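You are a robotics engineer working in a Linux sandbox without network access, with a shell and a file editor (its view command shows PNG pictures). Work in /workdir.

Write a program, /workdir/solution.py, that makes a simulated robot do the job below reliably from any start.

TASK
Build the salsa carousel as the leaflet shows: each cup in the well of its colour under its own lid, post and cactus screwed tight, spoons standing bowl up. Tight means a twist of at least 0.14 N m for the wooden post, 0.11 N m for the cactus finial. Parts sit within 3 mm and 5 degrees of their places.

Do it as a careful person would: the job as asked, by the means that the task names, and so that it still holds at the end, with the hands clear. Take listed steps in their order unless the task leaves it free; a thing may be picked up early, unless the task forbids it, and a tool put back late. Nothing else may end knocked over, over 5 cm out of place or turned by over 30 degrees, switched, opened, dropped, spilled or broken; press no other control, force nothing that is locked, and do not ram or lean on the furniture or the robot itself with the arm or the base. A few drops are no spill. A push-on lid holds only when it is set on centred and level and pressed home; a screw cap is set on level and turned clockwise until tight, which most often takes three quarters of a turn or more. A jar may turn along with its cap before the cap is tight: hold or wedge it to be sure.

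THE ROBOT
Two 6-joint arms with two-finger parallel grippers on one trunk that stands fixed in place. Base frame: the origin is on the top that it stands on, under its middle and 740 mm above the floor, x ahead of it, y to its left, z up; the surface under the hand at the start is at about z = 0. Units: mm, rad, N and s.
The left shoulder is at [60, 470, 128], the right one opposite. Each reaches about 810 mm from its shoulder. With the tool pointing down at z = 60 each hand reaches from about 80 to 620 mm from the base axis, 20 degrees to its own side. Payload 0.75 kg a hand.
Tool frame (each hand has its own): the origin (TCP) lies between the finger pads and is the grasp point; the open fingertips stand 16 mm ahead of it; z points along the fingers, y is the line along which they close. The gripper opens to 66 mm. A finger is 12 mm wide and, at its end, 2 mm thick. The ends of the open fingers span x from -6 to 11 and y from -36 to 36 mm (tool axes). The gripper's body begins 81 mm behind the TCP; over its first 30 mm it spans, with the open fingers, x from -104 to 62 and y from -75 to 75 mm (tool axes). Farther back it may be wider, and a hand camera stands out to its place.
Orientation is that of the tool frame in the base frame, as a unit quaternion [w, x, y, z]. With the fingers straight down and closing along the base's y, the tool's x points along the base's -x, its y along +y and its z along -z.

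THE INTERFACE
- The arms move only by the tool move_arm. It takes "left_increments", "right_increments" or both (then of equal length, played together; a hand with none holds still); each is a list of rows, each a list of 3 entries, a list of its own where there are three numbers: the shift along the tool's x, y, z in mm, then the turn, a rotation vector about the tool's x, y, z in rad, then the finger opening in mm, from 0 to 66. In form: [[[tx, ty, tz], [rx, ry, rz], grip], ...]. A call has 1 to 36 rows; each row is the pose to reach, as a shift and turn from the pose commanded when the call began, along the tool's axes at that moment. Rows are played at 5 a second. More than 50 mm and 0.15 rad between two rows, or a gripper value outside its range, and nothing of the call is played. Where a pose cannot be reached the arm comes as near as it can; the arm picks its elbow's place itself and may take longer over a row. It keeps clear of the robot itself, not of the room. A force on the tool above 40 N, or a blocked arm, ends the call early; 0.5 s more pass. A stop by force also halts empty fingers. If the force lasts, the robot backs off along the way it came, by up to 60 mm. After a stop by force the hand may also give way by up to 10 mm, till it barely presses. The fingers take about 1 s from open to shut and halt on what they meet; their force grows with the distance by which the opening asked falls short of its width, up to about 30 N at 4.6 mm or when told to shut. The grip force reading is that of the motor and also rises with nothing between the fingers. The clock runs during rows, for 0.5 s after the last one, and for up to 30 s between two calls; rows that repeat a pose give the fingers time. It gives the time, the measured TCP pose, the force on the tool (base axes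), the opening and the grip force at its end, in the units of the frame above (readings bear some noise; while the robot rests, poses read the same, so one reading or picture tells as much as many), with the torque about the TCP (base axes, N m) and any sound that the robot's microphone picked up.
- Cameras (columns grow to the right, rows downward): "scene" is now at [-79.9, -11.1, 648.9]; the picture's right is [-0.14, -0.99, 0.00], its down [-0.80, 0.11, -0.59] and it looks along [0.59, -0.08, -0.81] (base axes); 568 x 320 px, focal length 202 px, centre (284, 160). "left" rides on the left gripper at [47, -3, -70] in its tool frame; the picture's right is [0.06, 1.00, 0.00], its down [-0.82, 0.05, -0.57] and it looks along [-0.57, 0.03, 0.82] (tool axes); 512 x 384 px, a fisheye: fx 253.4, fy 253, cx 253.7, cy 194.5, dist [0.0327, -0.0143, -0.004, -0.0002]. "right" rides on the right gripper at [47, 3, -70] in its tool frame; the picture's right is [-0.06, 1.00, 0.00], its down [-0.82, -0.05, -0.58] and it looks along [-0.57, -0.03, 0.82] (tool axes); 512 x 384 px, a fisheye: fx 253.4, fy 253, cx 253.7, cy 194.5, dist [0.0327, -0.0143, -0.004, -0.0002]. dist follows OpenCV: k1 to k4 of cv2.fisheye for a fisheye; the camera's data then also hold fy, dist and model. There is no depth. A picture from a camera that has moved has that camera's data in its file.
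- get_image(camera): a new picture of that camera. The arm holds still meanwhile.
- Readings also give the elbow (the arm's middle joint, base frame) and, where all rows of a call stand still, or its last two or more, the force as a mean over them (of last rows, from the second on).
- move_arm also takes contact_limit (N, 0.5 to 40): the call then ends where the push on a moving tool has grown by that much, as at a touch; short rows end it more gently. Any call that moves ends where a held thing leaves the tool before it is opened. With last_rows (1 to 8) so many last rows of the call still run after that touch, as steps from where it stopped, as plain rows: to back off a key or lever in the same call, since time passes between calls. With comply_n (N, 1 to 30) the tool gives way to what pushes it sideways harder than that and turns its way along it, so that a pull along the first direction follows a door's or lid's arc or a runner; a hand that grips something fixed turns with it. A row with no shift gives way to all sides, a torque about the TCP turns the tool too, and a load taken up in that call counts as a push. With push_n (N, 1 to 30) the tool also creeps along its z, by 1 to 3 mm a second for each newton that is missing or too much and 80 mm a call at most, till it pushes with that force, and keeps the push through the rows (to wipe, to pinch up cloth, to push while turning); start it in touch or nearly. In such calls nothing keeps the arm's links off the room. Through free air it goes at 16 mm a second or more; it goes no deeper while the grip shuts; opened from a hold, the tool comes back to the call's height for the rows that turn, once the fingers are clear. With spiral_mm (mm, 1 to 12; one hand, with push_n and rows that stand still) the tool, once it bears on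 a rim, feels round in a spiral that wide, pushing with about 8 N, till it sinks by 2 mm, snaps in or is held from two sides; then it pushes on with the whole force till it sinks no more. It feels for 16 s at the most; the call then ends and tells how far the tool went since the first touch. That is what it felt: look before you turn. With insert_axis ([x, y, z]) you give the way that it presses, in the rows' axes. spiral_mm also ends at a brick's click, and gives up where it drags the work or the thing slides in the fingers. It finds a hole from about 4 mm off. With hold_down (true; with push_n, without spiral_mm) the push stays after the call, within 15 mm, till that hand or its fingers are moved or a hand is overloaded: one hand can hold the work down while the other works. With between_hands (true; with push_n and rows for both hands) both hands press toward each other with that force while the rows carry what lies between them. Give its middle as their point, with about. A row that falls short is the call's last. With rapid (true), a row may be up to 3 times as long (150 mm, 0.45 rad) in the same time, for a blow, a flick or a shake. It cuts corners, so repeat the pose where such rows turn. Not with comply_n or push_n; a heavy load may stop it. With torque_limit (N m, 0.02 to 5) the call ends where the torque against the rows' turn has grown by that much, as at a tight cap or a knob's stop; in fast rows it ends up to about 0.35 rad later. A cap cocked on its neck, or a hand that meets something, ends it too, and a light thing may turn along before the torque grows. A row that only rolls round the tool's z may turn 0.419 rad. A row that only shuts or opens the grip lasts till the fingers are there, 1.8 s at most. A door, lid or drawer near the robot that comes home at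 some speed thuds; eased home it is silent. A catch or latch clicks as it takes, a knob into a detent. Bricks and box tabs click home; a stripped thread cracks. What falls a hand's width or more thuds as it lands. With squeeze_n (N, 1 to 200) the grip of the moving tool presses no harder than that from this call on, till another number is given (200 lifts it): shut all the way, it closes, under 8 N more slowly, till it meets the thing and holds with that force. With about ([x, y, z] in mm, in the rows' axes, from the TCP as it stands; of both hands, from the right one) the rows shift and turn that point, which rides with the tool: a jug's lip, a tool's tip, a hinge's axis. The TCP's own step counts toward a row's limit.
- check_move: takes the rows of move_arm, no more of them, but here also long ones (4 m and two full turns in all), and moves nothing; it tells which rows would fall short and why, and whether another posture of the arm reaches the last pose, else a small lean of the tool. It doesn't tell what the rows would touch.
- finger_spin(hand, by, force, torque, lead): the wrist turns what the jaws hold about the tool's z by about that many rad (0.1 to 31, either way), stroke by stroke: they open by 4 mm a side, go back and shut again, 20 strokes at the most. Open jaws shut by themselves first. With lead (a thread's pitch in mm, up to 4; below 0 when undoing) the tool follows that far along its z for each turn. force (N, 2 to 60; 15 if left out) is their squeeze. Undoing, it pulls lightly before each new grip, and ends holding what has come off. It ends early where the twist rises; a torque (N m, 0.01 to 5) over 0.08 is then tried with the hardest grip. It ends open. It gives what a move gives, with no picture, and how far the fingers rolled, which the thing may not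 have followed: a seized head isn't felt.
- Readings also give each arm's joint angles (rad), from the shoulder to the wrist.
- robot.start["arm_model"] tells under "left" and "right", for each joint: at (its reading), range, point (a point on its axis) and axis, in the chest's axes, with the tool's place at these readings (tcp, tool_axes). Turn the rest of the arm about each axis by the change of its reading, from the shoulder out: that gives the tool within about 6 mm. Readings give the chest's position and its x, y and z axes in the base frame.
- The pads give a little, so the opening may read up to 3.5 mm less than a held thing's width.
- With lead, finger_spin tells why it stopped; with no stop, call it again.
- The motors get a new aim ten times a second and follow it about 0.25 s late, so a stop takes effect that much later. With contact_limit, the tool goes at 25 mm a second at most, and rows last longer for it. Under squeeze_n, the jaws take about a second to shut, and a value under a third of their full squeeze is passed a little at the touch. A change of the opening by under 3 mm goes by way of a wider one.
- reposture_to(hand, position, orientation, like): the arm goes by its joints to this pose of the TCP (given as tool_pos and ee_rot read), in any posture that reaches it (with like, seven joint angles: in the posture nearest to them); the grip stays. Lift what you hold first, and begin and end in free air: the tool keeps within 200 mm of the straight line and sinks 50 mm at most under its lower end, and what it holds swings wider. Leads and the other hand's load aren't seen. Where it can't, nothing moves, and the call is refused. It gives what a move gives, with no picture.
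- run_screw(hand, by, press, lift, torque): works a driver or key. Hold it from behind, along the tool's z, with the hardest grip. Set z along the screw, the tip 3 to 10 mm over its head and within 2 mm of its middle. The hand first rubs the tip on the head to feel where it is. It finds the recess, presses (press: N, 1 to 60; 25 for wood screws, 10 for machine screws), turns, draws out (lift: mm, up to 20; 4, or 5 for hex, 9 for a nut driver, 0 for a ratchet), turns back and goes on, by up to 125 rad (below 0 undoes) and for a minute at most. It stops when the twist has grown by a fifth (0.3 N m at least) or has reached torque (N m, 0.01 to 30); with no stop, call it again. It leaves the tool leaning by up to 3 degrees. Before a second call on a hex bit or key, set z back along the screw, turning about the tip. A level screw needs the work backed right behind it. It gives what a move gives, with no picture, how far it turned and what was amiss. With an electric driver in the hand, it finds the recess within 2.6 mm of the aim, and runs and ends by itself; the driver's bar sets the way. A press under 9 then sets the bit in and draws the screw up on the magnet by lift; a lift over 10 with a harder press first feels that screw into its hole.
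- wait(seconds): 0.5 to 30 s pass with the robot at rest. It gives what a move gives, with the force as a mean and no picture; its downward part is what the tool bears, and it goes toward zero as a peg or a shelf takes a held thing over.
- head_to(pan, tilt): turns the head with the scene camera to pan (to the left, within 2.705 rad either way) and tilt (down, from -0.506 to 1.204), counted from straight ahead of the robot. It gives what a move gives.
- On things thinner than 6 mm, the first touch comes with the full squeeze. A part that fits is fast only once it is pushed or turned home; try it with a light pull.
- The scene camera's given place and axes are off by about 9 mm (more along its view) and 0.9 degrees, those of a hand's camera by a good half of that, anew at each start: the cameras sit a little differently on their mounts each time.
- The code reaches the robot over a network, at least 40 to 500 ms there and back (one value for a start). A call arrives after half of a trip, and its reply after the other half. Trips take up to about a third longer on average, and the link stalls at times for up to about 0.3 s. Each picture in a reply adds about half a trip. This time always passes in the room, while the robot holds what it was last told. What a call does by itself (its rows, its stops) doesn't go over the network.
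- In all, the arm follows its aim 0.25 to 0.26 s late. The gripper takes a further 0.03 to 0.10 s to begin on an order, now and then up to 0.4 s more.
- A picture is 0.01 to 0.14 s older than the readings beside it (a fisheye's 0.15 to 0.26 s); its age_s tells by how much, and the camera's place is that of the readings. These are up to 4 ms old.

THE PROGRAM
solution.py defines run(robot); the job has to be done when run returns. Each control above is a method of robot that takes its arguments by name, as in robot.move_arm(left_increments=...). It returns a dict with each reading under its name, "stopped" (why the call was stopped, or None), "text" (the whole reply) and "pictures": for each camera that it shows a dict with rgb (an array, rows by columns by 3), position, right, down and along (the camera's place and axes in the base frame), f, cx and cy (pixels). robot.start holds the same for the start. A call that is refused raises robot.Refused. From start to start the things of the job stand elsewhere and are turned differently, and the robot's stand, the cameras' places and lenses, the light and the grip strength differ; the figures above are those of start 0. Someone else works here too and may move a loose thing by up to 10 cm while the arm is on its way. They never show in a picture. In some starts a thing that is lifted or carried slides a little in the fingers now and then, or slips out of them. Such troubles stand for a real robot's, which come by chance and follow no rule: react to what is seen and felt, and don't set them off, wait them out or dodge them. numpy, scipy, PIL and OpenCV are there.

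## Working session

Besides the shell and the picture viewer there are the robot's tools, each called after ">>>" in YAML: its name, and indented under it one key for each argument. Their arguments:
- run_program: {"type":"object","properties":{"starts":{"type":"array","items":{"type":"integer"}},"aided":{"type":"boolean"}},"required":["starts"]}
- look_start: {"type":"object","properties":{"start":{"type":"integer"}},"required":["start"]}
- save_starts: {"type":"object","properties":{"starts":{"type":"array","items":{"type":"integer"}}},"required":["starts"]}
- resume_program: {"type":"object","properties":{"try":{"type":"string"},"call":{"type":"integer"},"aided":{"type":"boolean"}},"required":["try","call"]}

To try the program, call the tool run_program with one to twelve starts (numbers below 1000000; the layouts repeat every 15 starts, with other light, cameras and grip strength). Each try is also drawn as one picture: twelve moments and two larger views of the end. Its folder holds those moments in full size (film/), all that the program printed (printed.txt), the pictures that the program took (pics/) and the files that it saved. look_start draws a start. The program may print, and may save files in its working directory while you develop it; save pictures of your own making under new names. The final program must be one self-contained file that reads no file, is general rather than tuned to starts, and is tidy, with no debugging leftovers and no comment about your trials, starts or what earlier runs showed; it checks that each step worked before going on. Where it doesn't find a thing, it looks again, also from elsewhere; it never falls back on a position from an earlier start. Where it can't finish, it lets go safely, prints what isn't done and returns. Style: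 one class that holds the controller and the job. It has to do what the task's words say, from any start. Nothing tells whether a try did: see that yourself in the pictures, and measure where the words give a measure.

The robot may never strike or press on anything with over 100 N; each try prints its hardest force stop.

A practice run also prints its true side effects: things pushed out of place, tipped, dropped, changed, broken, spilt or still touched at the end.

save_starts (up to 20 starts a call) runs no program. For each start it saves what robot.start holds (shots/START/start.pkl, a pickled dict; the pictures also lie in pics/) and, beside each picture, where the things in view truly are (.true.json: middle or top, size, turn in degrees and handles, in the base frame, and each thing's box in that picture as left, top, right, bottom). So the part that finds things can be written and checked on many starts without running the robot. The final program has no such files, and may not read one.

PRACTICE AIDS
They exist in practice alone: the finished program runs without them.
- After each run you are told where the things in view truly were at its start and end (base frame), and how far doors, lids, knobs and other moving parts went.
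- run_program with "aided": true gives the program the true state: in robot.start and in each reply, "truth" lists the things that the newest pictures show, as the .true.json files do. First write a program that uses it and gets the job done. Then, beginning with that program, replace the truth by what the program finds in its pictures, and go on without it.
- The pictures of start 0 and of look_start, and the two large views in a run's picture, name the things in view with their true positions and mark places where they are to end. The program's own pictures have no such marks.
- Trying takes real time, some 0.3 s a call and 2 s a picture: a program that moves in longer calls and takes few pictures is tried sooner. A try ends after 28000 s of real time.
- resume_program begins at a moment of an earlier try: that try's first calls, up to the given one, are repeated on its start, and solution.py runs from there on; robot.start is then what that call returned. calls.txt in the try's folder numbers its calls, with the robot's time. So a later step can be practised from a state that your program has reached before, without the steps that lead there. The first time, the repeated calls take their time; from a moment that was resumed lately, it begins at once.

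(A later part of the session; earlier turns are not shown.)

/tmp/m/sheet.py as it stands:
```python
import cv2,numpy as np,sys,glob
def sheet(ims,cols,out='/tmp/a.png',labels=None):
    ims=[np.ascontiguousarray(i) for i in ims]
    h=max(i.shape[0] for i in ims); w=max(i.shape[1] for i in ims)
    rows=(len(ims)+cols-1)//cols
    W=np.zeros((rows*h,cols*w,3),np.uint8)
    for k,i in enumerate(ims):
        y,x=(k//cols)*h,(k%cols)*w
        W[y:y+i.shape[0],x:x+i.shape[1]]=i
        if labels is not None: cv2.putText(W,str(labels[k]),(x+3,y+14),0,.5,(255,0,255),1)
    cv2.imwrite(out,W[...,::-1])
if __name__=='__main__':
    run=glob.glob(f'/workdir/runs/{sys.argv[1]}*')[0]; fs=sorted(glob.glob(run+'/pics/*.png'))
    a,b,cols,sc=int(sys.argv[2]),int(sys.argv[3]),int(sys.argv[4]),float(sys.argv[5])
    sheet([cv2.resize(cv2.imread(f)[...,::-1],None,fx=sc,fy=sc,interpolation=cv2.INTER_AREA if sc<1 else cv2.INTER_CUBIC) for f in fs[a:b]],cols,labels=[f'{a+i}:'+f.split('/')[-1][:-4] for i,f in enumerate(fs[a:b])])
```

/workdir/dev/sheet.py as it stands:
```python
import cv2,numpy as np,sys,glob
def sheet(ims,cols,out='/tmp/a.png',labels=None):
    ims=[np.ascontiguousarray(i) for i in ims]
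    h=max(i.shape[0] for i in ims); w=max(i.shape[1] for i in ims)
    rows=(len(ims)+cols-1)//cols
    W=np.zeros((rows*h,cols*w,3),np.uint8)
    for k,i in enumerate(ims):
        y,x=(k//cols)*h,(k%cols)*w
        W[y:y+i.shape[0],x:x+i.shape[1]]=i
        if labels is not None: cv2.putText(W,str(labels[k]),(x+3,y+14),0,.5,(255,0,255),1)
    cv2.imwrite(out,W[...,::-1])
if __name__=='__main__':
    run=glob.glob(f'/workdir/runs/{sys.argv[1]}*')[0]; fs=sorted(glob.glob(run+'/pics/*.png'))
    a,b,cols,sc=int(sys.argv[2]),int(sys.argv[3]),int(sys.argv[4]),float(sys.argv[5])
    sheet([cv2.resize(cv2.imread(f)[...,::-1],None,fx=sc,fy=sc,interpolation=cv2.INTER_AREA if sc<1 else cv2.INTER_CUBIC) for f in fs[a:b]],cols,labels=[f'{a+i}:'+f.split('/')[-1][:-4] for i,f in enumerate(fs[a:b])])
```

```bash
cd /workdir/runs; for r in 45 58; do echo == $r; n=$(grep -n "PLAN post" 015_start$r/dev.txt | tail -n +1 | awk -F: '$1>400{print $1; exit}'); tail -n +$n 015_start$r/dev.txt | grep -v "  play" | cut -c1-250 | head -50; done
```

```text
== 45
[350] PLAN post ('left', 1.7, 0) cpu 1.1
[352] look left ['post'] True turntable:0.70/1.0/0.3 post:0.79/2.3/0.3 yellow lid:1.00/0.5/0.1 red cup:0.88/0.4/0.3 red lid:1.00/0.3/0.1 blue cup:0.90/0.2/0.1 blue lid:1.00/0.4/0.1 green cup:1.00/0.1/0.1 green lid:1.00/0.4/0.1 collar:0.65/0.2/0.1 FAI
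[354] look left ['post'] True turntable:0.68/0.6/0.2 post:0.80/2.7/2.9!12 yellow lid:1.00/0.5/0.1 red lid:1.00/0.3/0.2 red cup:0.71/0.2/0.1 blue lid:1.00/0.2/0.2 blue cup:0.74/0.3/0.2 green cup:0.82/0.3/0.0 green lid:1.00/0.3/0.3 collar:0.65/0.2/0.2 
[357] look left ['post'] True turntable:0.66/0.6/0.2 post:0.82/1.8/0.8 yellow lid:1.00/0.4/0.1 red lid:1.00/0.3/0.5 red cup:0.66/0.5/0.1 blue lid:1.00/0.2/0.1 blue cup:0.65/0.2/0.3 green cup:0.67/0.2/0.2 green lid:1.00/0.4/0.3 cactus:0.90/0.2/0.2 col
[359] TEXT move_arm stopped in row 9 (left hand): the held thing left the tool; the commanded pose is now the measured one ['stopped in row 9 (left hand): the held thing left the tool; the commanded pose is now the measured one']
[359] SETBACK RuntimeError('the left arm was stopped: stopped in row 9 (left hand): the held thing left the tool; the commanded pose is now the measured one') play < play < slide < pick < fit < advance
[360] LOSE post
[364] look left ['post'] True post:1.00/5.3/1.3 yellow lid:1.00/2.2/0.0 FAIL:blue lid,green lid,red lid,collar  yaws [102.0, 109.0, None, None]
[364] INSPECT
[366] look left ['red lid'] True post:0.72/1.1/1.6 red lid:1.00/9.0/2.0!160 yellow cup:0.79/1.0/0.3 yellow lid:1.00/0.2/0.1 FAIL:green lid,red cup,collar  red lid err [ 0.2 -1.4  0.8] tilt 0/0.5 yaws [102.0, 109.0, None, None]
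[366] SITS red lid False [-2.8  7.7  0.3] 0.5
[366] SITS yellow lid True [ 1.2 -0.3  0. ] 0.1
[368] look left ['green lid'] True post:0.74/0.4/5.3 green lid:1.00/12.0/3.1!239 FAIL:turntable,blue lid,blue cup,green cup,collar  green lid err [-2.6 -0.1  0.9] tilt 0/2.1 yaws [102.0, 109.0, None, None]
[368] SITS green lid False [ 0.9 11.6  0.6] 1.7
[371] look right ['blue lid'] True post:0.72/2.0/1.8 blue lid:1.00/5.9/2.4!71 yellow lid:0.88/2.1/0.1 green lid:0.94/3.5/0.9 FAIL:blue cup,collar  blue lid err [-0.1 -1.5  1.8] tilt 0/1.6 yaws [102.0, 109.0, None, None]
[371] SITS blue lid False [5.8 1.8 1.5] 1.3
[371] SITS blue lid False [5.8 1.8 1.5] 1.3
[371] SITS green lid False [2.6 9.9 0.4] 1.3
[371] SITS red lid False [-2.9  7.6  0.3] 0.5
[371] SITS blue lid False [5.8 1.8 1.5] 1.3
[371] SITS blue lid False [5.8 1.8 1.5] 1.3
[371] PLAN blue lid ('right', 1.3, 0) cpu 1.3
[373] look right ['blue lid'] True post:0.63/0.8/0.2 blue lid:1.00/0.6/0.1 yellow cup:0.94/0.4/0.2 red lid:0.95/0.6/0.4 FAIL:turntable,blue cup,green cup,red cup,collar  blue lid err [-0.2 -1.2  1.6] tilt 0/1.7 yaws [102.0, 109.0, None, None]
[375] look right ['blue lid'] True post:0.69/0.7/0.4 blue lid:1.00/0.4/0.4 third spoon:1.00/0.5/0.1 second spoon:1.00/0.6/0.6 red lid:0.85/0.2/0.6 FAIL:turntable,blue cup,red cup,collar  blue lid err [-0.4 -1.3  1.4] tilt 0/1.6 yaws [102.0, 109.0, No
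[379] look right ['blue lid'] True post:0.58/1.2/0.5 blue lid:1.00/0.2/0.4 third spoon:1.00/0.2/0.1 red lid:0.83/0.4/0.0 FAIL:turntable,blue cup,red cup,collar  blue lid err [-0.3 -1.3  1.2] tilt 0/1.4 yaws [102.0, 109.0, None, None]
[382] look right ['blue lid'] True blue lid:0.93/0.5/0.4 post:0.71/0.8/0.4 third spoon:1.00/0.4/0.1 yellow cup:0.87/0.6/0.4 FAIL:turntable,blue cup,green cup,red cup  blue lid err [-1.1 -1.7  0.8] tilt 0/1.7 yaws [102.0, 109.0, None, None]
[384] look right ['blue lid', 'turntable'] True turntable:0.71/5.4/4.3!193 blue lid:0.99/0.2/1.0 post:0.65/0.3/0.4 third spoon:1.00/0.2/0.1 second spoon:1.00/0.1/0.1 yellow cup:0.94/0.3/0.3 red cup:0.62/0.5/0.4 FAIL:collar  blue lid err [-1.2 -1.8  1
[386] look right ['blue lid'] True turntable:0.76/0.2/0.3 rack:1.00/1.0/1.4 blue lid:0.98/0.1/0.7 post:0.65/1.2/0.2 blue cup:0.86/0.6/0.2 third spoon:1.00/0.2/0.2 fourth spoon:1.00/0.2/0.4 yellow cup:0.88/0.4/0.2 green cup:0.73/0.4/0.5 FAIL:red cup  
[388] LOWERED blue lid [ 0.3 -0.   0.4] 0.2
[392] look right ['blue lid'] True turntable:0.72/0.4/0.3 post:0.66/0.8/0.2 blue lid:1.00/1.1/0.5 blue cup:1.00/0.6/0.5 green cup:0.61/0.3/0.3 yellow cup:0.90/0.3/0.2 red cup:0.51/0.4/0.2 FAIL:red lid,collar  blue lid err [-1.3 -2.1  1.6] tilt 0/0.3 
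[392] SITS blue lid True [0.6 0.4 1.3] 0.4
[392] SETTLE blue lid [0.6 0.4 1.3] 0.4
[392] CHECKPOINT left 8 t 1109.2 cpu 265 wall 1385
[392] SITS green lid False [1.7 9.9 0.3] 1.4
[392] SITS red lid False [-3.4  7.1 -0.3] 0.1
[392] SITS red lid False [-3.4  7.1 -0.3] 0.1
[392] SITS red lid False [-3.4  7.1 -0.3] 0.1
[392] PLAN red lid ('left', 1.4, 0) cpu 2.5
[395] look left ['red lid'] True turntable:0.77/1.0/0.3 post:0.86/0.7/0.7 red lid:1.00/7.5/0.5!106 yellow cup:0.78/0.5/0.0 yellow lid:1.00/0.2/0.2 green cup:0.59/2.1/0.4 cactus:0.80/1.3/0.3 FAIL:green lid,collar  red lid err [-2.  -0.8  0.5] tilt 0/0
[397] look left ['red lid'] True turntable:0.73/0.9/0.5 red lid:1.00/0.4/0.3 red cup:0.96/0.3/0.3 yellow cup:0.73/0.4/0.4 yellow lid:1.00/0.2/0.1 green lid:0.71/1.7/0.3 green cup:0.56/1.8/0.3 cactus:0.87/0.3/0.2 FAIL:collar  red lid err [-1.8 -0.9  0
[399] look left ['red lid'] True turntable:0.76/0.7/0.5 post:0.84/0.8/0.5 red lid:1.00/0.3/0.7 red cup:0.94/0.3/0.3 yellow cup:0.67/0.3/0.1 green lid:0.76/4.2/1.3!23 green cup:0.83/0.3/0.5 cactus:0.83/0.3/0.2 FAIL:collar  red lid err [-1.9 -0.9  0.9]
[402] look left ['red lid'] True turntable:0.75/0.4/0.3 red lid:0.97/0.4/0.6 red cup:0.89/0.3/0.2 yellow cup:0.67/0.6/0.6 yellow lid:1.00/0.1/0.3 green lid:0.83/1.7/0.1 green cup:1.00/0.3/0.3 cactus:0.85/0.3/0.3 FAIL:  red lid err [-0.9 -1.2  0.5] ti
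[404] look left ['red lid', 'turntable'] True turntable:0.76/0.4/0.3 red lid:0.96/0.1/0.3 post:0.71/0.6/0.6 red cup:0.87/0.1/0.2 yellow cup:0.76/0.4/0.2 cactus:0.87/0.2/0.4 FAIL:  red lid err [-1.1 -0.9  0.6] tilt 0/0.5 turntable err [-1.5 -2.6 -0. ]
[406] look left ['red lid'] True turntable:0.78/0.4/0.3 red lid:1.00/0.1/0.2 post:0.76/0.6/0.5 red cup:0.86/0.3/0.2 yellow cup:0.69/0.2/0.2 cactus:0.85/0.2/0.3 FAIL:collar  red lid err [-1.1 -1.6  0.5] tilt 0/0.2 yaws [102.0, 109.0, None, None]
[408] LOWERED red lid [ 0.3 -0.4  0.3] 0.2
[412] look left ['red lid'] True turntable:0.73/0.4/0.2 post:0.86/0.7/0.6 red lid:1.00/0.9/0.3 red cup:0.92/0.4/0.3 yellow cup:0.72/0.2/0.5 yellow lid:1.00/0.2/0.1 green lid:0.75/1.1/0.7 cactus:0.87/0.2/0.3 FAIL:collar  red lid err [-1.6 -0.9  1.3] t
[412] SITS red lid True [ 0.1 -0.1  0.8] 0.1
[412] SETTLE red lid [ 0.1 -0.1  0.8] 0.1
[412] CHECKPOINT left 7 t 1165.7 cpu 282 wall 1464
[412] SITS green lid False [-1.6  8.2  3.4] 2.9
== 58
[336] PLAN post ('left', 2.0, 0) cpu 1.9
[338] look left ['post'] True turntable:0.75/0.3/0.2 post:0.97/0.3/0.0 red lid:1.00/0.3/0.3 blue lid:1.00/0.2/0.2 green lid:1.00/0.3/0.2 blue cup:0.92/0.4/0.1 green cup:0.73/0.3/0.3 FAIL:  yaws [118.0, 119.0, None, None]
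[340] look left ['post'] True turntable:0.84/0.2/0.1 post:0.75/0.7/0.5 yellow lid:1.00/0.3/0.1 red lid:1.00/0.2/0.4 red cup:0.79/0.3/0.2 blue lid:1.00/0.1/0.1 blue cup:1.00/0.2/0.4 green lid:1.00/0.2/0.1 green cup:0.62/0.2/0.3 collar:0.84/0.2/0.1 FAI
[342] look left ['post'] True turntable:0.76/0.4/0.2 post:0.80/0.5/1.0 yellow lid:1.00/0.6/0.5 red lid:1.00/0.3/0.3 yellow cup:1.00/0.1/0.1 red cup:0.89/0.5/0.2 blue cup:1.00/0.1/0.1 blue lid:1.00/0.3/0.1 green lid:1.00/0.2/0.2 collar:0.67/0.3/0.1 FA
[342] SITS post True [0.  0.3 7.6] 0.2
[342] SETTLE post [0.  0.3 7.6] 0.2
[346] STROKE 180 False
[349] look left ['post'] True turntable:0.60/2.2/1.0!14 post:0.73/3.7/1.7!27 green lid:0.99/1.1/0.7 blue lid:1.00/1.3/0.4 blue cup:0.97/0.8/0.7 red cup:0.78/0.3/0.5 red lid:1.00/0.7/0.1 yellow cup:0.50/0.2/0.5 yellow lid:1.00/0.2/0.0 collar:0.74/0.1/
[349] SITS post False [ 2.3 -2.6  6.7] 1.3
[349] SETBACK RuntimeError('the post sits askew on its thread') tighten < advance < logged
[351] SITS post False [ 2.3 -2.6  6.7] 1.3
[351] SITS post False [ 2.3 -2.6  6.7] 1.3
[351] SITS post False [ 2.3 -2.6  6.7] 1.3
[351] PLAN post ('left', 1.4, 0) cpu 0.7
[354] look left ['post'] True turntable:0.77/1.2/0.7 post:0.87/6.0/0.7!29 yellow lid:1.00/0.8/0.0 red cup:0.96/0.6/0.4 red lid:1.00/0.5/0.3 blue cup:0.96/0.6/0.2 blue lid:1.00/0.5/0.2 green cup:0.77/0.6/0.3 green lid:1.00/0.3/0.1 collar:0.89/0.1/0.0 
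[356] look left ['post'] True turntable:0.77/0.4/0.2 post:0.84/0.4/0.4 yellow lid:1.00/0.6/0.1 red lid:1.00/0.1/0.2 red cup:0.90/0.3/0.1 blue cup:0.89/0.3/0.1 blue lid:1.00/0.2/0.1 green lid:1.00/0.2/0.2 collar:0.87/0.1/0.3 FAIL:green cup  yaws [117.
[360] look left ['post'] True turntable:0.80/0.3/0.2 post:0.84/1.0/0.4 yellow lid:1.00/0.4/0.1 red lid:1.00/0.2/0.3 red cup:0.94/0.3/0.0 blue cup:1.00/0.3/0.1 blue lid:1.00/0.3/0.1 green lid:1.00/0.3/0.1 collar:0.90/0.2/0.3 FAIL:  yaws [117.0, 118.0,
[363] look left ['post'] True post:0.77/1.3/2.0 blue cup:0.71/0.7/0.2 FAIL:turntable,yellow lid,blue lid,red lid,red cup,collar  yaws [117.0, 118.0, None, None]
[364] TEXT move_arm stopped in row 12 (left hand): the held thing left the tool; the commanded pose is now the measured one ['stopped in row 12 (left hand): the held thing left the tool; the commanded pose is now the measured one']
[364] SETBACK RuntimeError('the left arm was stopped: stopped in row 12 (left hand): the held thing left the tool; the commanded pose is now the measured one') play < play < travel < insert < fit < advance
[365] LOSE post
[369] look left ['post'] True post:0.84/1.6/0.8 collar:0.74/0.8/0.1 FAIL:yellow lid,blue lid,green lid,red lid  yaws [88.0, 89.0, None, None]
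[369] INSPECT
[371] look left ['red lid'] False post:0.85/1.7/0.4 collar:0.65/0.6/0.1 FAIL:yellow lid,yellow cup,green lid,red lid,red cup  red lid err [-28.5  17.4   0.6] tilt 0/0.2 yaws [88.0, 89.0, None, None]
[373] look left ['red lid'] False post:0.86/1.4/0.8 collar:0.60/0.4/0.1 FAIL:turntable,yellow lid,yellow cup,blue lid,green lid,green cup,red lid,red cup  red lid err [-28.5  17.4   0.6] tilt 0/0.2 yaws [88.0, 89.0, None, None]
[373] LOSE foot
[373] search left foot True [149.9 138.3   0. ] 1.0
[373] SITS red lid True [ 0.2 -0.8 -0.1] 0.2
[375] look left ['green lid'] False turntable:0.69/1.0/0.1 post:0.79/1.1/0.3 red lid:0.73/1.5/0.1 collar:0.67/0.8/0.1 FAIL:blue lid,blue cup,green lid,green cup  green lid err [  9.6 -55.5   8.4] tilt 57/0.7 yaws [88.0, 89.0, None, None]
[377] look left ['green lid'] False turntable:0.59/0.6/0.1 post:0.76/0.7/4.4 red lid:0.96/2.6/0.1!14 collar:0.85/0.9/0.0 FAIL:blue lid,blue cup,green lid,green cup  green lid err [  9.9 -55.4   8.4] tilt 57/0.7 yaws [88.0, 89.0, None, None]
[377] LOSE green lid
[377] search left green lid True [199.8 117.6   0. ] 1.0
[377] LOSE green lid
[379] look left ['blue lid'] False turntable:0.67/0.7/0.4 post:0.95/1.1/0.9 red lid:0.86/1.3/0.2 collar:0.70/0.9/0.2 FAIL:blue lid,blue cup,green lid  blue lid err [  8.4 -50.4  11.6] tilt 71/0.3 yaws [88.0, 89.0, None, None]
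[381] look left ['blue lid'] False turntable:0.53/0.6/0.4 post:0.80/1.7/0.6 yellow lid:1.00/0.8/0.0 collar:0.68/0.3/0.2 FAIL:blue lid,blue cup,green lid,green cup  blue lid err [  8.5 -50.3  11.5] tilt 71/0.4 yaws [88.0, 89.0, None, None]
[381] LOSE blue lid
[381] search left blue lid True [ 62.2 110.7   0. ] 1.0
[381] LOSE blue lid
[381] SITS yellow lid True [0.5 0.3 0.2] 0.3
[383] search left blue lid True [112.7 122.3   0. ] 1.0
[385] look left ['blue lid'] False turntable:0.65/0.6/0.2 post:0.95/2.3/0.8 yellow lid:1.00/0.9/0.4 yellow cup:0.86/0.8/0.7 collar:0.60/0.2/0.2 FAIL:blue cup,green lid,green cup  blue lid err [ 22.2 -17.7 -61. ] tilt 71/0.0 yaws [88.0, 89.0, None, No
[387] look left ['blue lid'] False turntable:0.67/0.1/0.2 post:0.79/0.6/0.4 yellow lid:1.00/0.6/0.2 yellow cup:0.92/0.4/0.1 red cup:0.74/0.9/0.9 red lid:0.97/2.6/0.5!35 FAIL:blue cup,green lid,green cup,collar  blue lid err [ 22.2 -17.7 -61. ] tilt 7
[389] look left ['blue lid'] False turntable:0.66/0.6/0.3 post:0.84/2.2/0.3 yellow lid:1.00/0.6/0.1 red cup:0.59/0.8/0.8 red lid:1.00/0.6/0.1 collar:0.64/0.4/0.1 FAIL:blue cup,green lid,green cup  blue lid err [ 22.2 -17.7 -61. ] tilt 71/0.0 yaws [88
[392] look left ['blue lid'] False turntable:0.74/0.8/0.3 post:0.75/0.4/0.7 yellow lid:1.00/0.6/0.2 yellow cup:0.72/0.3/0.3 red cup:0.53/0.6/0.7 collar:0.53/0.6/0.2 FAIL:blue cup,green lid,green cup  blue lid err [ 22.2 -17.7 -61. ] tilt 71/0.0 yaws 
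[392] LOSE blue lid
[395] search scene blue lid True [112.6 148.    0. ] 1.0
[397] look left ['blue lid'] False turntable:0.72/0.5/0.3 post:0.94/1.0/0.2 yellow lid:1.00/0.4/0.0 yellow cup:0.78/0.2/0.1 red cup:0.53/0.9/0.7 red lid:1.00/0.3/0.1 collar:0.66/0.6/0.1 FAIL:blue cup,green lid,green cup  blue lid err [ 22.   8. -61.]
[399] look left ['blue lid'] False turntable:0.72/0.5/0.3 post:0.78/1.0/0.1 yellow lid:1.00/0.6/0.4 red cup:0.80/0.5/0.5 FAIL:yellow cup,blue cup,green lid,green cup,collar  blue lid err [ 22.   8. -61.] tilt 71/0.0 yaws [88.0, 89.0, 68.0, None]
[401] look left ['blue lid'] False turntable:0.70/0.3/0.1 post:0.84/0.4/0.2 yellow lid:1.00/0.3/0.1 yellow cup:0.97/0.4/0.1 red cup:0.94/0.9/0.7 red lid:0.97/0.1/0.1 collar:0.56/0.3/0.1 FAIL:blue cup,green lid,green cup  blue lid err [ 22.   8. -61.]
[403] look left ['blue lid'] False turntable:0.73/0.4/0.2 post:0.76/0.2/0.4 yellow cup:0.77/0.1/0.1 yellow lid:1.00/0.3/0.1 red lid:1.00/0.2/0.2 collar:0.54/0.5/0.2 FAIL:blue cup,green lid,green cup,red cup  blue lid err [ 22.   8. -61.] tilt 71/0.0 
```

View /workdir/runs/015_start58/film.png

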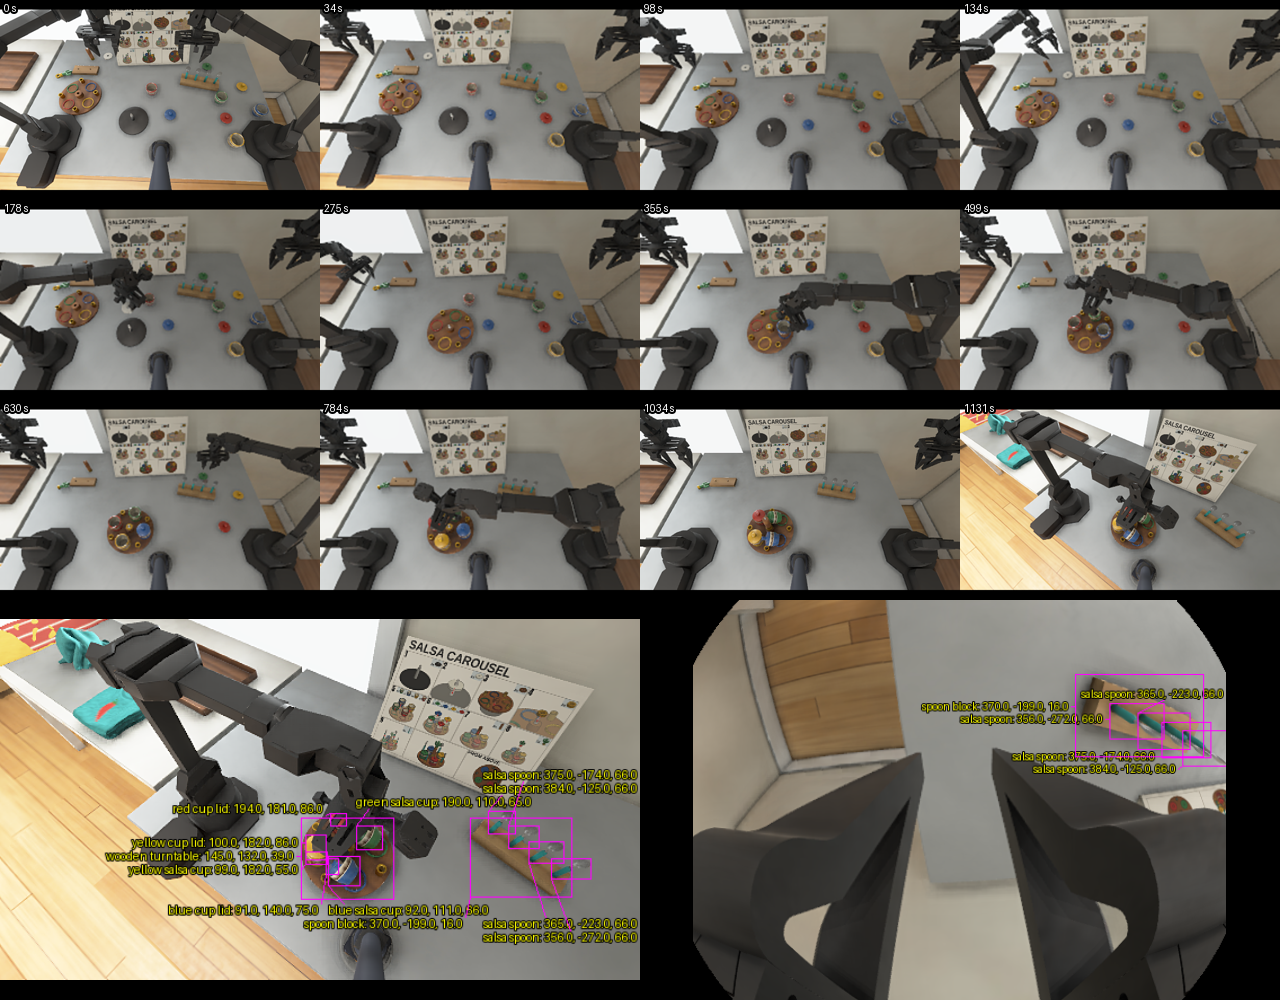

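```bash
cd /workdir/runs; for r in 45 36; do echo == $r; grep -n "post" 015_start$r/dev.txt | grep -E "PLAN post|SITS post|SETTLE post|LOWERED post|STROKE|SETBACK|\['post'" | sed -E 's/(yellow|red|blue|green) (lid|cup):[0-9.\/!]+ //g' | cut -c1-230 | head -48; done
```

```text
== 45
345:[277] PLAN post ('left', 1.1, 0) cpu 1.0
348:[280] look left ['post'] True post:0.88/1.4/0.0 cactus:0.78/1.1/0.5 FAIL:  yaws [97.0, 105.0, None, None]
350:[282] look left ['post'] True post:0.89/1.6/0.2 cactus:0.78/0.9/0.5 FAIL:  yaws [97.0, 105.0, None, None]
352:[284] look left ['post'] True post:0.90/0.7/0.1 cactus:0.75/1.0/0.5 FAIL:  yaws [97.0, 105.0, None, None]
355:[287] look left ['post'] True post:0.85/1.3/0.2 cactus:0.80/1.0/0.5 FAIL:  yaws [97.0, 105.0, None, None]
357:[289] look left ['post', 'turntable'] True turntable:0.74/1.2/0.2 post:0.80/1.4/0.7 collar:0.80/0.1/0.0 FAIL:  turntable err [-1.4 -1.2  0. ] tilt 0/0.1 yaws [97.0, 105.0, None, None]
359:[291] look left ['post'] True turntable:0.69/0.6/0.1 post:0.88/1.1/0.4 cactus:0.84/0.2/0.9 collar:0.80/0.1/0.1 FAIL:  yaws [97.0, 105.0, None, None]
366:[297] LOWERED post [-0.1  0.7  7.8] 0.3
370:[301] look left ['post'] True turntable:0.71/0.9/0.1 post:0.97/2.9/0.5 collar:0.66/0.3/0.1 FAIL:  yaws [97.0, 105.0, None, None]
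371:[301] SITS post True [-0.5  1.  10.3] 0.6
372:[301] SETTLE post [-0.5  1.  10.3] 0.6
373:[301] PLAN post ('left', 2.0, 0) cpu 2.3
375:[303] look left ['post'] True turntable:0.65/0.6/0.1 post:0.95/1.3/0.5 third spoon:1.00/0.2/0.1 FAIL:  yaws [97.0, 105.0, None, None]
377:[305] look left ['post'] True turntable:0.76/0.5/0.2 post:0.71/0.8/0.5 collar:0.72/0.2/0.1 FAIL:  yaws [97.0, 105.0, None, None]
381:[309] look left ['post'] True turntable:0.74/0.4/0.3 post:0.59/1.3/0.5!13 collar:0.65/0.3/0.2 FAIL:  yaws [97.0, 105.0, None, None]
382:[309] SITS post True [-0.2  0.   7.2] 0.1
383:[309] SETTLE post [-0.2  0.   7.2] 0.1
391:[316] look left ['post'] True turntable:0.63/0.3/0.2 post:0.65/1.9/0.7!14 collar:0.64/0.3/0.3 FAIL:yellow cup  yaws [97.0, 105.0, None, None]
392:[316] SITS post True [0.  0.2 5.9] 0.1
393:[316] SETTLE post [0.  0.2 5.9] 0.1
403:[326] look left ['post'] True turntable:0.62/0.2/0.3 post:0.66/1.3/0.5 collar:0.56/0.3/0.2 FAIL:  yaws [97.0, 105.0, None, None]
404:[326] SITS post True [0.2 0.2 5.3] 0.2
405:[326] SETTLE post [0.2 0.2 5.3] 0.2
417:[338] look left ['post'] True turntable:0.65/0.6/0.3 post:0.61/1.0/0.6 collar:0.60/0.2/0.3 FAIL:  yaws [97.0, 105.0, None, None]
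418:[338] SITS post True [0.2 0.2 4.7] 0.3
419:[338] SETTLE post [0.2 0.2 4.7] 0.3
429:[348] look left ['post'] True turntable:0.66/0.4/0.3 post:0.76/3.4/2.1!32 collar:0.57/0.2/0.3 FAIL:  yaws [97.0, 104.0, None, None]
430:[348] SITS post False [3.  1.4 4.5] 1.7
431:[348] SETBACK RuntimeError('the post sits askew on its thread') tighten < advance < logged
434:[350] SITS post False [3.  1.4 4.5] 1.7
435:[350] SITS post False [3.  1.4 4.5] 1.7
436:[350] SITS post False [3.  1.4 4.5] 1.7
437:[350] PLAN post ('left', 1.7, 0) cpu 1.1
439:[352] look left ['post'] True turntable:0.70/1.0/0.3 post:0.79/2.3/0.3 collar:0.65/0.2/0.1 FAIL:  yaws [97.0, 104.0, None, None]
441:[354] look left ['post'] True turntable:0.68/0.6/0.2 post:0.80/2.7/2.9!12 collar:0.65/0.2/0.2 FAIL:  yaws [97.0, 104.0, None, None]
444:[357] look left ['post'] True turntable:0.66/0.6/0.2 post:0.82/1.8/0.8 cactus:0.90/0.2/0.2 collar:0.68/0.2/0.3 FAIL:  yaws [97.0, 104.0, None, None]
453:[364] look left ['post'] True post:1.00/5.3/1.3 FAIL:blue lid,green lid,red lid,collar  yaws [102.0, 109.0, None, None]
555:[433] SITS post True [1.2 4.6 3.2] 0.2
556:[433] SITS post True [1.2 4.6 3.2] 0.2
557:[433] SITS post True [1.2 4.6 3.2] 0.2
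559:[435] look left ['post'] True post:1.00/0.6/0.4 FAIL:collar  yaws [102.0, 109.0, None, None]
560:[435] SITS post True [1.2 4.6 3.2] 0.2
561:[435] SETTLE post [1.2 4.6 3.2] 0.2
562:[435] PLAN post ('left', 2.2, 0) cpu 2.8
564:[437] look left ['post'] True turntable:0.63/0.5/0.1 post:0.89/1.6/0.2 third spoon:1.00/0.6/0.2 cactus:0.85/0.2/0.2 FAIL:  yaws [102.0, 109.0, None, None]
566:[439] look left ['post'] True turntable:0.74/0.6/0.3 post:0.72/1.8/0.6!16 collar:0.62/2.0/0.3!23 FAIL:  yaws [102.0, 109.0, None, None]
570:[443] look left ['post'] True turntable:0.74/0.4/0.4 post:0.70/4.3/2.6!50 FAIL:collar  yaws [102.0, 109.0, None, None]
572:[445] look left ['post'] True turntable:0.71/0.3/0.3 post:0.72/0.5/0.4 FAIL:collar  yaws [102.0, 109.0, None, None]
== 36
34:[23] look left ['post'] True post:0.95/4.4/0.4 collar:0.86/2.2/0.2 FAIL:  yaws [-76.0, -60.0, None, None]
377:[305] PLAN post ('left', 1.4, 0) cpu 1.9
379:[307] look left ['post'] True post:0.96/1.6/0.2 FAIL:  yaws [-76.0, -171.0, None, None]
381:[309] look left ['post'] True post:0.90/1.2/0.2 FAIL:  yaws [-76.0, -171.0, None, None]
383:[311] look left ['post'] True post:0.87/0.9/0.3 FAIL:  yaws [-76.0, -171.0, None, None]
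386:[314] look left ['post'] True post:0.73/3.8/0.8 FAIL:  yaws [-76.0, -171.0, None, None]
387:[314] SETBACK RuntimeError('the post has slipped out of the fingers') check_hold < pick < fit < advance < logged
393:[319] look left ['post'] True post:0.90/1.2/0.2 FAIL:  yaws [-76.0, -171.0, None, None]
401:[321] PLAN post ('left', 1.5, 0) cpu 1.3
403:[323] look left ['post'] True post:0.91/1.0/0.1 FAIL:  yaws [-76.0, -171.0, None, None]
405:[325] look left ['post'] True post:0.92/0.8/0.4 FAIL:  yaws [-76.0, -171.0, None, None]
407:[327] look left ['post'] True post:0.87/0.4/0.1 FAIL:  yaws [-76.0, -171.0, None, None]
410:[330] look left ['post'] True post:0.82/0.4/0.2 FAIL:  yaws [-76.0, -171.0, None, None]
412:[332] look left ['post', 'turntable'] True turntable:0.74/0.5/0.3 post:0.77/0.7/8.5 collar:0.75/0.2/0.2 FAIL:  turntable err [-1.4 -1.1  0.3] tilt 0/0.1 yaws [-76.0, -171.0, None, None]
414:[334] look left ['post'] True turntable:0.71/0.6/0.2 post:0.85/0.4/9.6 cactus:0.96/0.7/0.6 collar:0.59/0.2/0.1 FAIL:  yaws [-76.0, -171.0, None, None]
418:[337] LOWERED post [-0.3  0.4  7.2] 0.6
422:[341] look left ['post'] True turntable:0.72/0.3/0.2 post:0.94/3.7/1.4 collar:0.67/0.4/0.1 FAIL:  yaws [-76.0, -171.0, None, None]
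423:[341] SITS post True [-0.4  0.5 10.3] 0.7
424:[341] SETTLE post [-0.4  0.5 10.3] 0.7
425:[341] PLAN post ('left', 2.4, 0) cpu 2.0
427:[343] look left ['post'] True turntable:0.68/0.2/0.2 post:1.00/1.4/1.5 cactus:0.95/0.7/0.6 FAIL:yellow cup  yaws [-76.0, -171.0, None, None]
429:[345] look left ['post'] True turntable:0.63/0.4/0.2 post:0.70/0.7/0.3 cactus:0.96/0.6/0.6 collar:0.69/0.3/0.2 FAIL:  yaws [-76.0, -171.0, None, None]
431:[347] look left ['post'] True turntable:0.75/0.5/0.2 post:0.79/1.0/0.7 cactus:0.94/0.4/0.2 collar:0.52/0.1/0.1 FAIL:  yaws [-76.0, -171.0, None, None]
432:[347] SITS post True [-0.1  0.2  7.1] 0.1
433:[347] SETTLE post [-0.1  0.2  7.1] 0.1
441:[354] look left ['post'] True post:0.54/6.1/1.6!59 cactus:0.61/3.2/0.9 FAIL:turntable,yellow lid,yellow cup,blue cup,collar  yaws [-83.0, -178.0, None, None]
442:[354] SITS post False [-4.   2.   7.1] 0.3
443:[354] SETBACK RuntimeError('the post sits askew on its thread') tighten < advance < logged
446:[356] SITS post False [-4.   2.   7.1] 0.3
447:[356] SITS post False [-4.   2.   7.1] 0.3
448:[356] SITS post False [-4.   2.   7.1] 0.3
449:[356] PLAN post ('left', 1.2, 0) cpu 0.6
451:[358] look left ['post'] True post:0.83/3.4/0.4!15 FAIL:turntable,yellow lid,yellow cup,blue lid,blue cup,collar  yaws [-83.0, -178.0, None, None]
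453:[360] look left ['post'] True post:0.74/4.1/1.2!26 FAIL:turntable,yellow lid,yellow cup,blue lid,blue cup,green cup,collar  yaws [-83.0, -178.0, None, None]
455:[362] look left ['post'] True post:0.72/0.8/0.1 FAIL:turntable,yellow cup,blue cup,green cup,collar  yaws [-83.0, -178.0, None, None]
458:[365] look left ['post'] False FAIL:turntable,yellow cup,blue lid,blue cup,green cup,post,collar  yaws [-84.0, -179.0, None, None]
466:[371] look left ['post'] True post:0.88/8.1/11.1 FAIL:turntable,yellow lid,blue lid,green cup,collar  yaws [-84.0, -179.0, None, None]
```

```bash
cd /workdir/runs; awk -F'[][]' '$2>=330 && $2<=365' 015_start58/dev.txt | sed -E 's/(yellow|red|blue|green) (lid|cup):[0-9.\/!]+ //g' | cut -c1-220; cat ../dev/ovs.py
```

```text
[330]   play l 5 at [149.2 129.7 147.5] miss [-0.1  0.7 -0.2  0.3  0.1 -0.2] w 22.6 F [ 1.5 -2.9  5.6] Tz 0.03  j5 1.3 0.9
[331]   play l 6 at [149.9 131.3 141.3] miss [ 0.6  2.2  3.7  0.1 -0.  -0.1] w 22.6 F [-0.5  2.6 14.7] Tz 0.01 contact j5 1.2 1.2
[332]   play l 4 at [150.1 130.6 140. ] miss [ 0.8  1.5  9.3 -0.6 -0.2  0.2] w 22.6 F [-1.4  9.3 21.4] Tz 0.03 contact j5 1.5 1.2
[332] LOWERED post [1.  0.8 7.2] 0.6
[333]   play l 2 at [150.  130.5 139.9] miss [-0.1 -0.1 -0.1 -0.1 -0.   0.1] w 22.6 F [-1.1  4.1  4.6] Tz -0.03  j5 1.6 1.2
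[334]   play l 0 at [149.9 130.4 139.2] miss [-0.1 -0.1 -0.7  0.1  0.  -0. ] w 32.9 F [-0.8  2.2  2.4] Tz 0.01  j5 1.6 1.2
[335]   play l 9 at [149.1 132.8 201.4] miss [-0.3 -0.9  2.3 -0.6 -0.1 -0.2] w 32.9 F [ 0.5 -1.  -6.1] Tz 0.0  j5 1.5 1.2
[336] look left ['post'] True turntable:0.82/0.6/0.2 post:0.78/3.4/0.3 collar:0.82/0.0/0.1 FAIL:  yaws [118.0, 119.0, None, None]
[336] SITS post True [0.2 1.1 9.6] 1.0
[336] SETTLE post [0.2 1.1 9.6] 1.0
[336] PLAN post ('left', 2.0, 0) cpu 1.9
[337]   play l 5 at [173.3  92.  140.6] miss [-0.2  0.6 -1.3  0.3  0.2 -0.3] w 61.5 F [-2.4  8.3 -0.5] Tz 0.03  j5 14.8 14.9
[338] look left ['post'] True turntable:0.75/0.3/0.2 post:0.97/0.3/0.0 FAIL:  yaws [118.0, 119.0, None, None]
[339]   play l 4 at [159.4 115.6 133.2] miss [ 0.1 -0.1  1.2 -0.1 -0.1  0.5] w 61.5 F [  2.3 -11.    0.1] Tz 0.03  j5 16.8 16.4
[340] look left ['post'] True turntable:0.84/0.2/0.1 post:0.75/0.7/0.5 collar:0.84/0.2/0.1 FAIL:  yaws [118.0, 119.0, None, None]
[341]   play l 10 at [149.  135.  122.5] miss [ 0.9  0.1  0.6  0.1 -0.1  0.2] w 61.5 F [ 3.4 -9.7  0.6] Tz 0.02  j5 17.5 16.9
[342] look left ['post'] True turntable:0.76/0.4/0.2 post:0.80/0.5/1.0 collar:0.67/0.3/0.1 FAIL:green cup  yaws [118.0, 119.0, None, None]
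[342] SITS post True [0.  0.3 7.6] 0.2
[342] SETTLE post [0.  0.3 7.6] 0.2
[343]   play l 1 at [148.7 135.4 122.5] miss [-0.2  0.4  0.1 -0.   0.  -0. ] w 61.5 F [ 2.7 -9.   0.1] Tz 0.02  j5 17.5 16.9
[344]   play l 0 at [148.3 135.2 122.5] miss [-0.5 -0.3 -0.  -0.  -0.2 -0.2] w 22.7 F [ 2.  -7.2  0.4] Tz 0.04  j5 17.6 16.9
[345]   play l 20 at [148.7 135.  122.3] miss [ 1.8 -0.4 -0.1 -0.5 -0.   0.3] w 22.7 F [ 1.7 -3.9  0.5] Tz 0.04 contact j5 -72.5 -73.3
[346]   play l 20 at [147.2 135.5 122. ] miss [ 0.1 -1.3 -0.4 -0.8  0.1  0.3] w 22.7 F [  1.9 -11.3   1.9] Tz 0.1 contact j5 -162.3 -163.3
[346] STROKE 180 False
[347]   play l 2 at [147.3 135.4 122. ] miss [ 0.1 -0.  -0.  -0.2  0.  -0.7] w 22.7 F [ 1.4 -8.3  2.1] Tz 0.0  j5 -163.1 -163.2
[348]   play l 0 at [147.6 135.5 121.5] miss [ 0.2  0.1 -0.5 -0.1  0.2  0.2] w 61.7 F [ 1.5 -8.6  0.2] Tz -0.03  j5 -163.1 -163.2
[349] look left ['post'] True turntable:0.60/2.2/1.0!14 post:0.73/3.7/1.7!27 collar:0.74/0.1/0.3 FAIL:  yaws [117.0, 118.0, None, None]
[349] SITS post False [ 2.3 -2.6  6.7] 1.3
[349] SETBACK RuntimeError('the post sits askew on its thread') tighten < advance < logged
[350]   play l 0 at [148.6 134.7 121.3] miss [-0.1  0.1 -0.  -0.1  0.1  0.1] w 61.7 F [ 1.4 -5.7 -0.7] Tz -0.05  j5 -163.0 -163.2
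[351]   play l 9 at [121.9 177.8 142.3] miss [-0.9 -0.3  1.6 -0.4  0.   0.2] w 61.7 F [ 1.9 -9.1 -1. ] Tz -0.03  j5 -159.8 -160.1
[351] SITS post False [ 2.3 -2.6  6.7] 1.3
[351] SITS post False [ 2.3 -2.6  6.7] 1.3
[351] SITS post False [ 2.3 -2.6  6.7] 1.3
[351] PLAN post ('left', 1.4, 0) cpu 0.7
[353]   play l 39 at [149.5 132.2 202.4] miss [-0.7 -0.  -0.5  0.4  0.1 -0.1] w 42.8 F [-0.5 -1.3  4.2] Tz 0.03  j5 31.2 30.7
[354] look left ['post'] True turntable:0.77/1.2/0.7 post:0.87/6.0/0.7!29 collar:0.89/0.1/0.0 FAIL:  yaws [117.0, 118.0, None, None]
[355]   play l 5 at [147.4 133.9 169.9] miss [-1.  -0.3  0.3  0.2  0.2  0.3] w 42.8 F [-0.6 -1.1  3.8] Tz 0.01  j5 31.7 31.0
[356] look left ['post'] True turntable:0.77/0.4/0.2 post:0.84/0.4/0.4 collar:0.87/0.1/0.3 FAIL:green cup  yaws [117.0, 118.0, None, None]
[357]   play l 10 at [150.1 134.7 142.6] miss [ 1.6  0.7 -2.6 -0.  -0.1 -0. ] w 42.8 F [ 1.2 -3.4  4.1] Tz 0.01  j5 31.2 30.5
[358]   play l 11 at [148.4 132.8 148.3] miss [-0.2 -1.1  3.  -0.1 -0.1 -0.2] w 42.8 F [ 0.5 -0.8  4.8] Tz 0.04  j5 31.4 30.9
[359]   play l 11 at [148.6 134.4 144.7] miss [-0.1  0.4 -0.5  0.2  0.1  0.1] w 42.8 F [-0.1  0.   4.2] Tz 0.0  j5 31.5 31.0
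[360] look left ['post'] True turntable:0.80/0.3/0.2 post:0.84/1.0/0.4 collar:0.90/0.2/0.3 FAIL:  yaws [117.0, 118.0, None, None]
[361]   play l 0 at [148.5 134.4 144.1] miss [-0.1  0.  -0.6  0.   0.  -0.1] w 22.4 F [-0.9 -1.4  6.6] Tz 0.0  j5 31.4 31.0
[362]   play l 8 at [147.3 138.5 160. ] miss [ -1.1   4.1 -14.1   2.3   0.5  -0. ] w 22.4 F [ -0.3   1.8 -27.2] Tz -0.03  j5 31.4 30.8
[363] look left ['post'] True post:0.77/1.3/2.0 FAIL:turntable,yellow lid,blue lid,red lid,red cup,collar  yaws [117.0, 118.0, None, None]
[364] TEXT move_arm stopped in row 12 (left hand): the held thing left the tool; the commanded pose is now the measured one ['stopped in row 12 (left hand): the held thing left the tool; the commanded pose is now the mea
[364] SETBACK RuntimeError('the left arm was stopped: stopped in row 12 (left hand): the held thing left the tool; the commanded pose is now the measured one') play < play < travel < insert < fit < advance
[365]   play l 0 at [149.  126.9 179.7] miss [-0.  -0.  -0.1  0.   0.  -0. ] w 0.0 F [ 0.4 -0.3  0.8] Tz 0.07  j5 1.9 1.9
[365] LOSE post
import sys,glob,cv2,os
from sheet import sheet
run=glob.glob(f'/workdir/runs/{sys.argv[1]}')[0]; cols=int(sys.argv[2]); sc=float(sys.argv[3]); ims=[];lab=[]
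for n in sys.argv[4:]:
    f=f'{run}/ov/{int(n):04d}.jpg'
    if os.path.exists(f): ims.append(cv2.resize(cv2.imread(f)[...,::-1],None,fx=sc,fy=sc,interpolation=cv2.INTER_AREA)); lab.append(n)
sheet(ims,cols,labels=lab)
```

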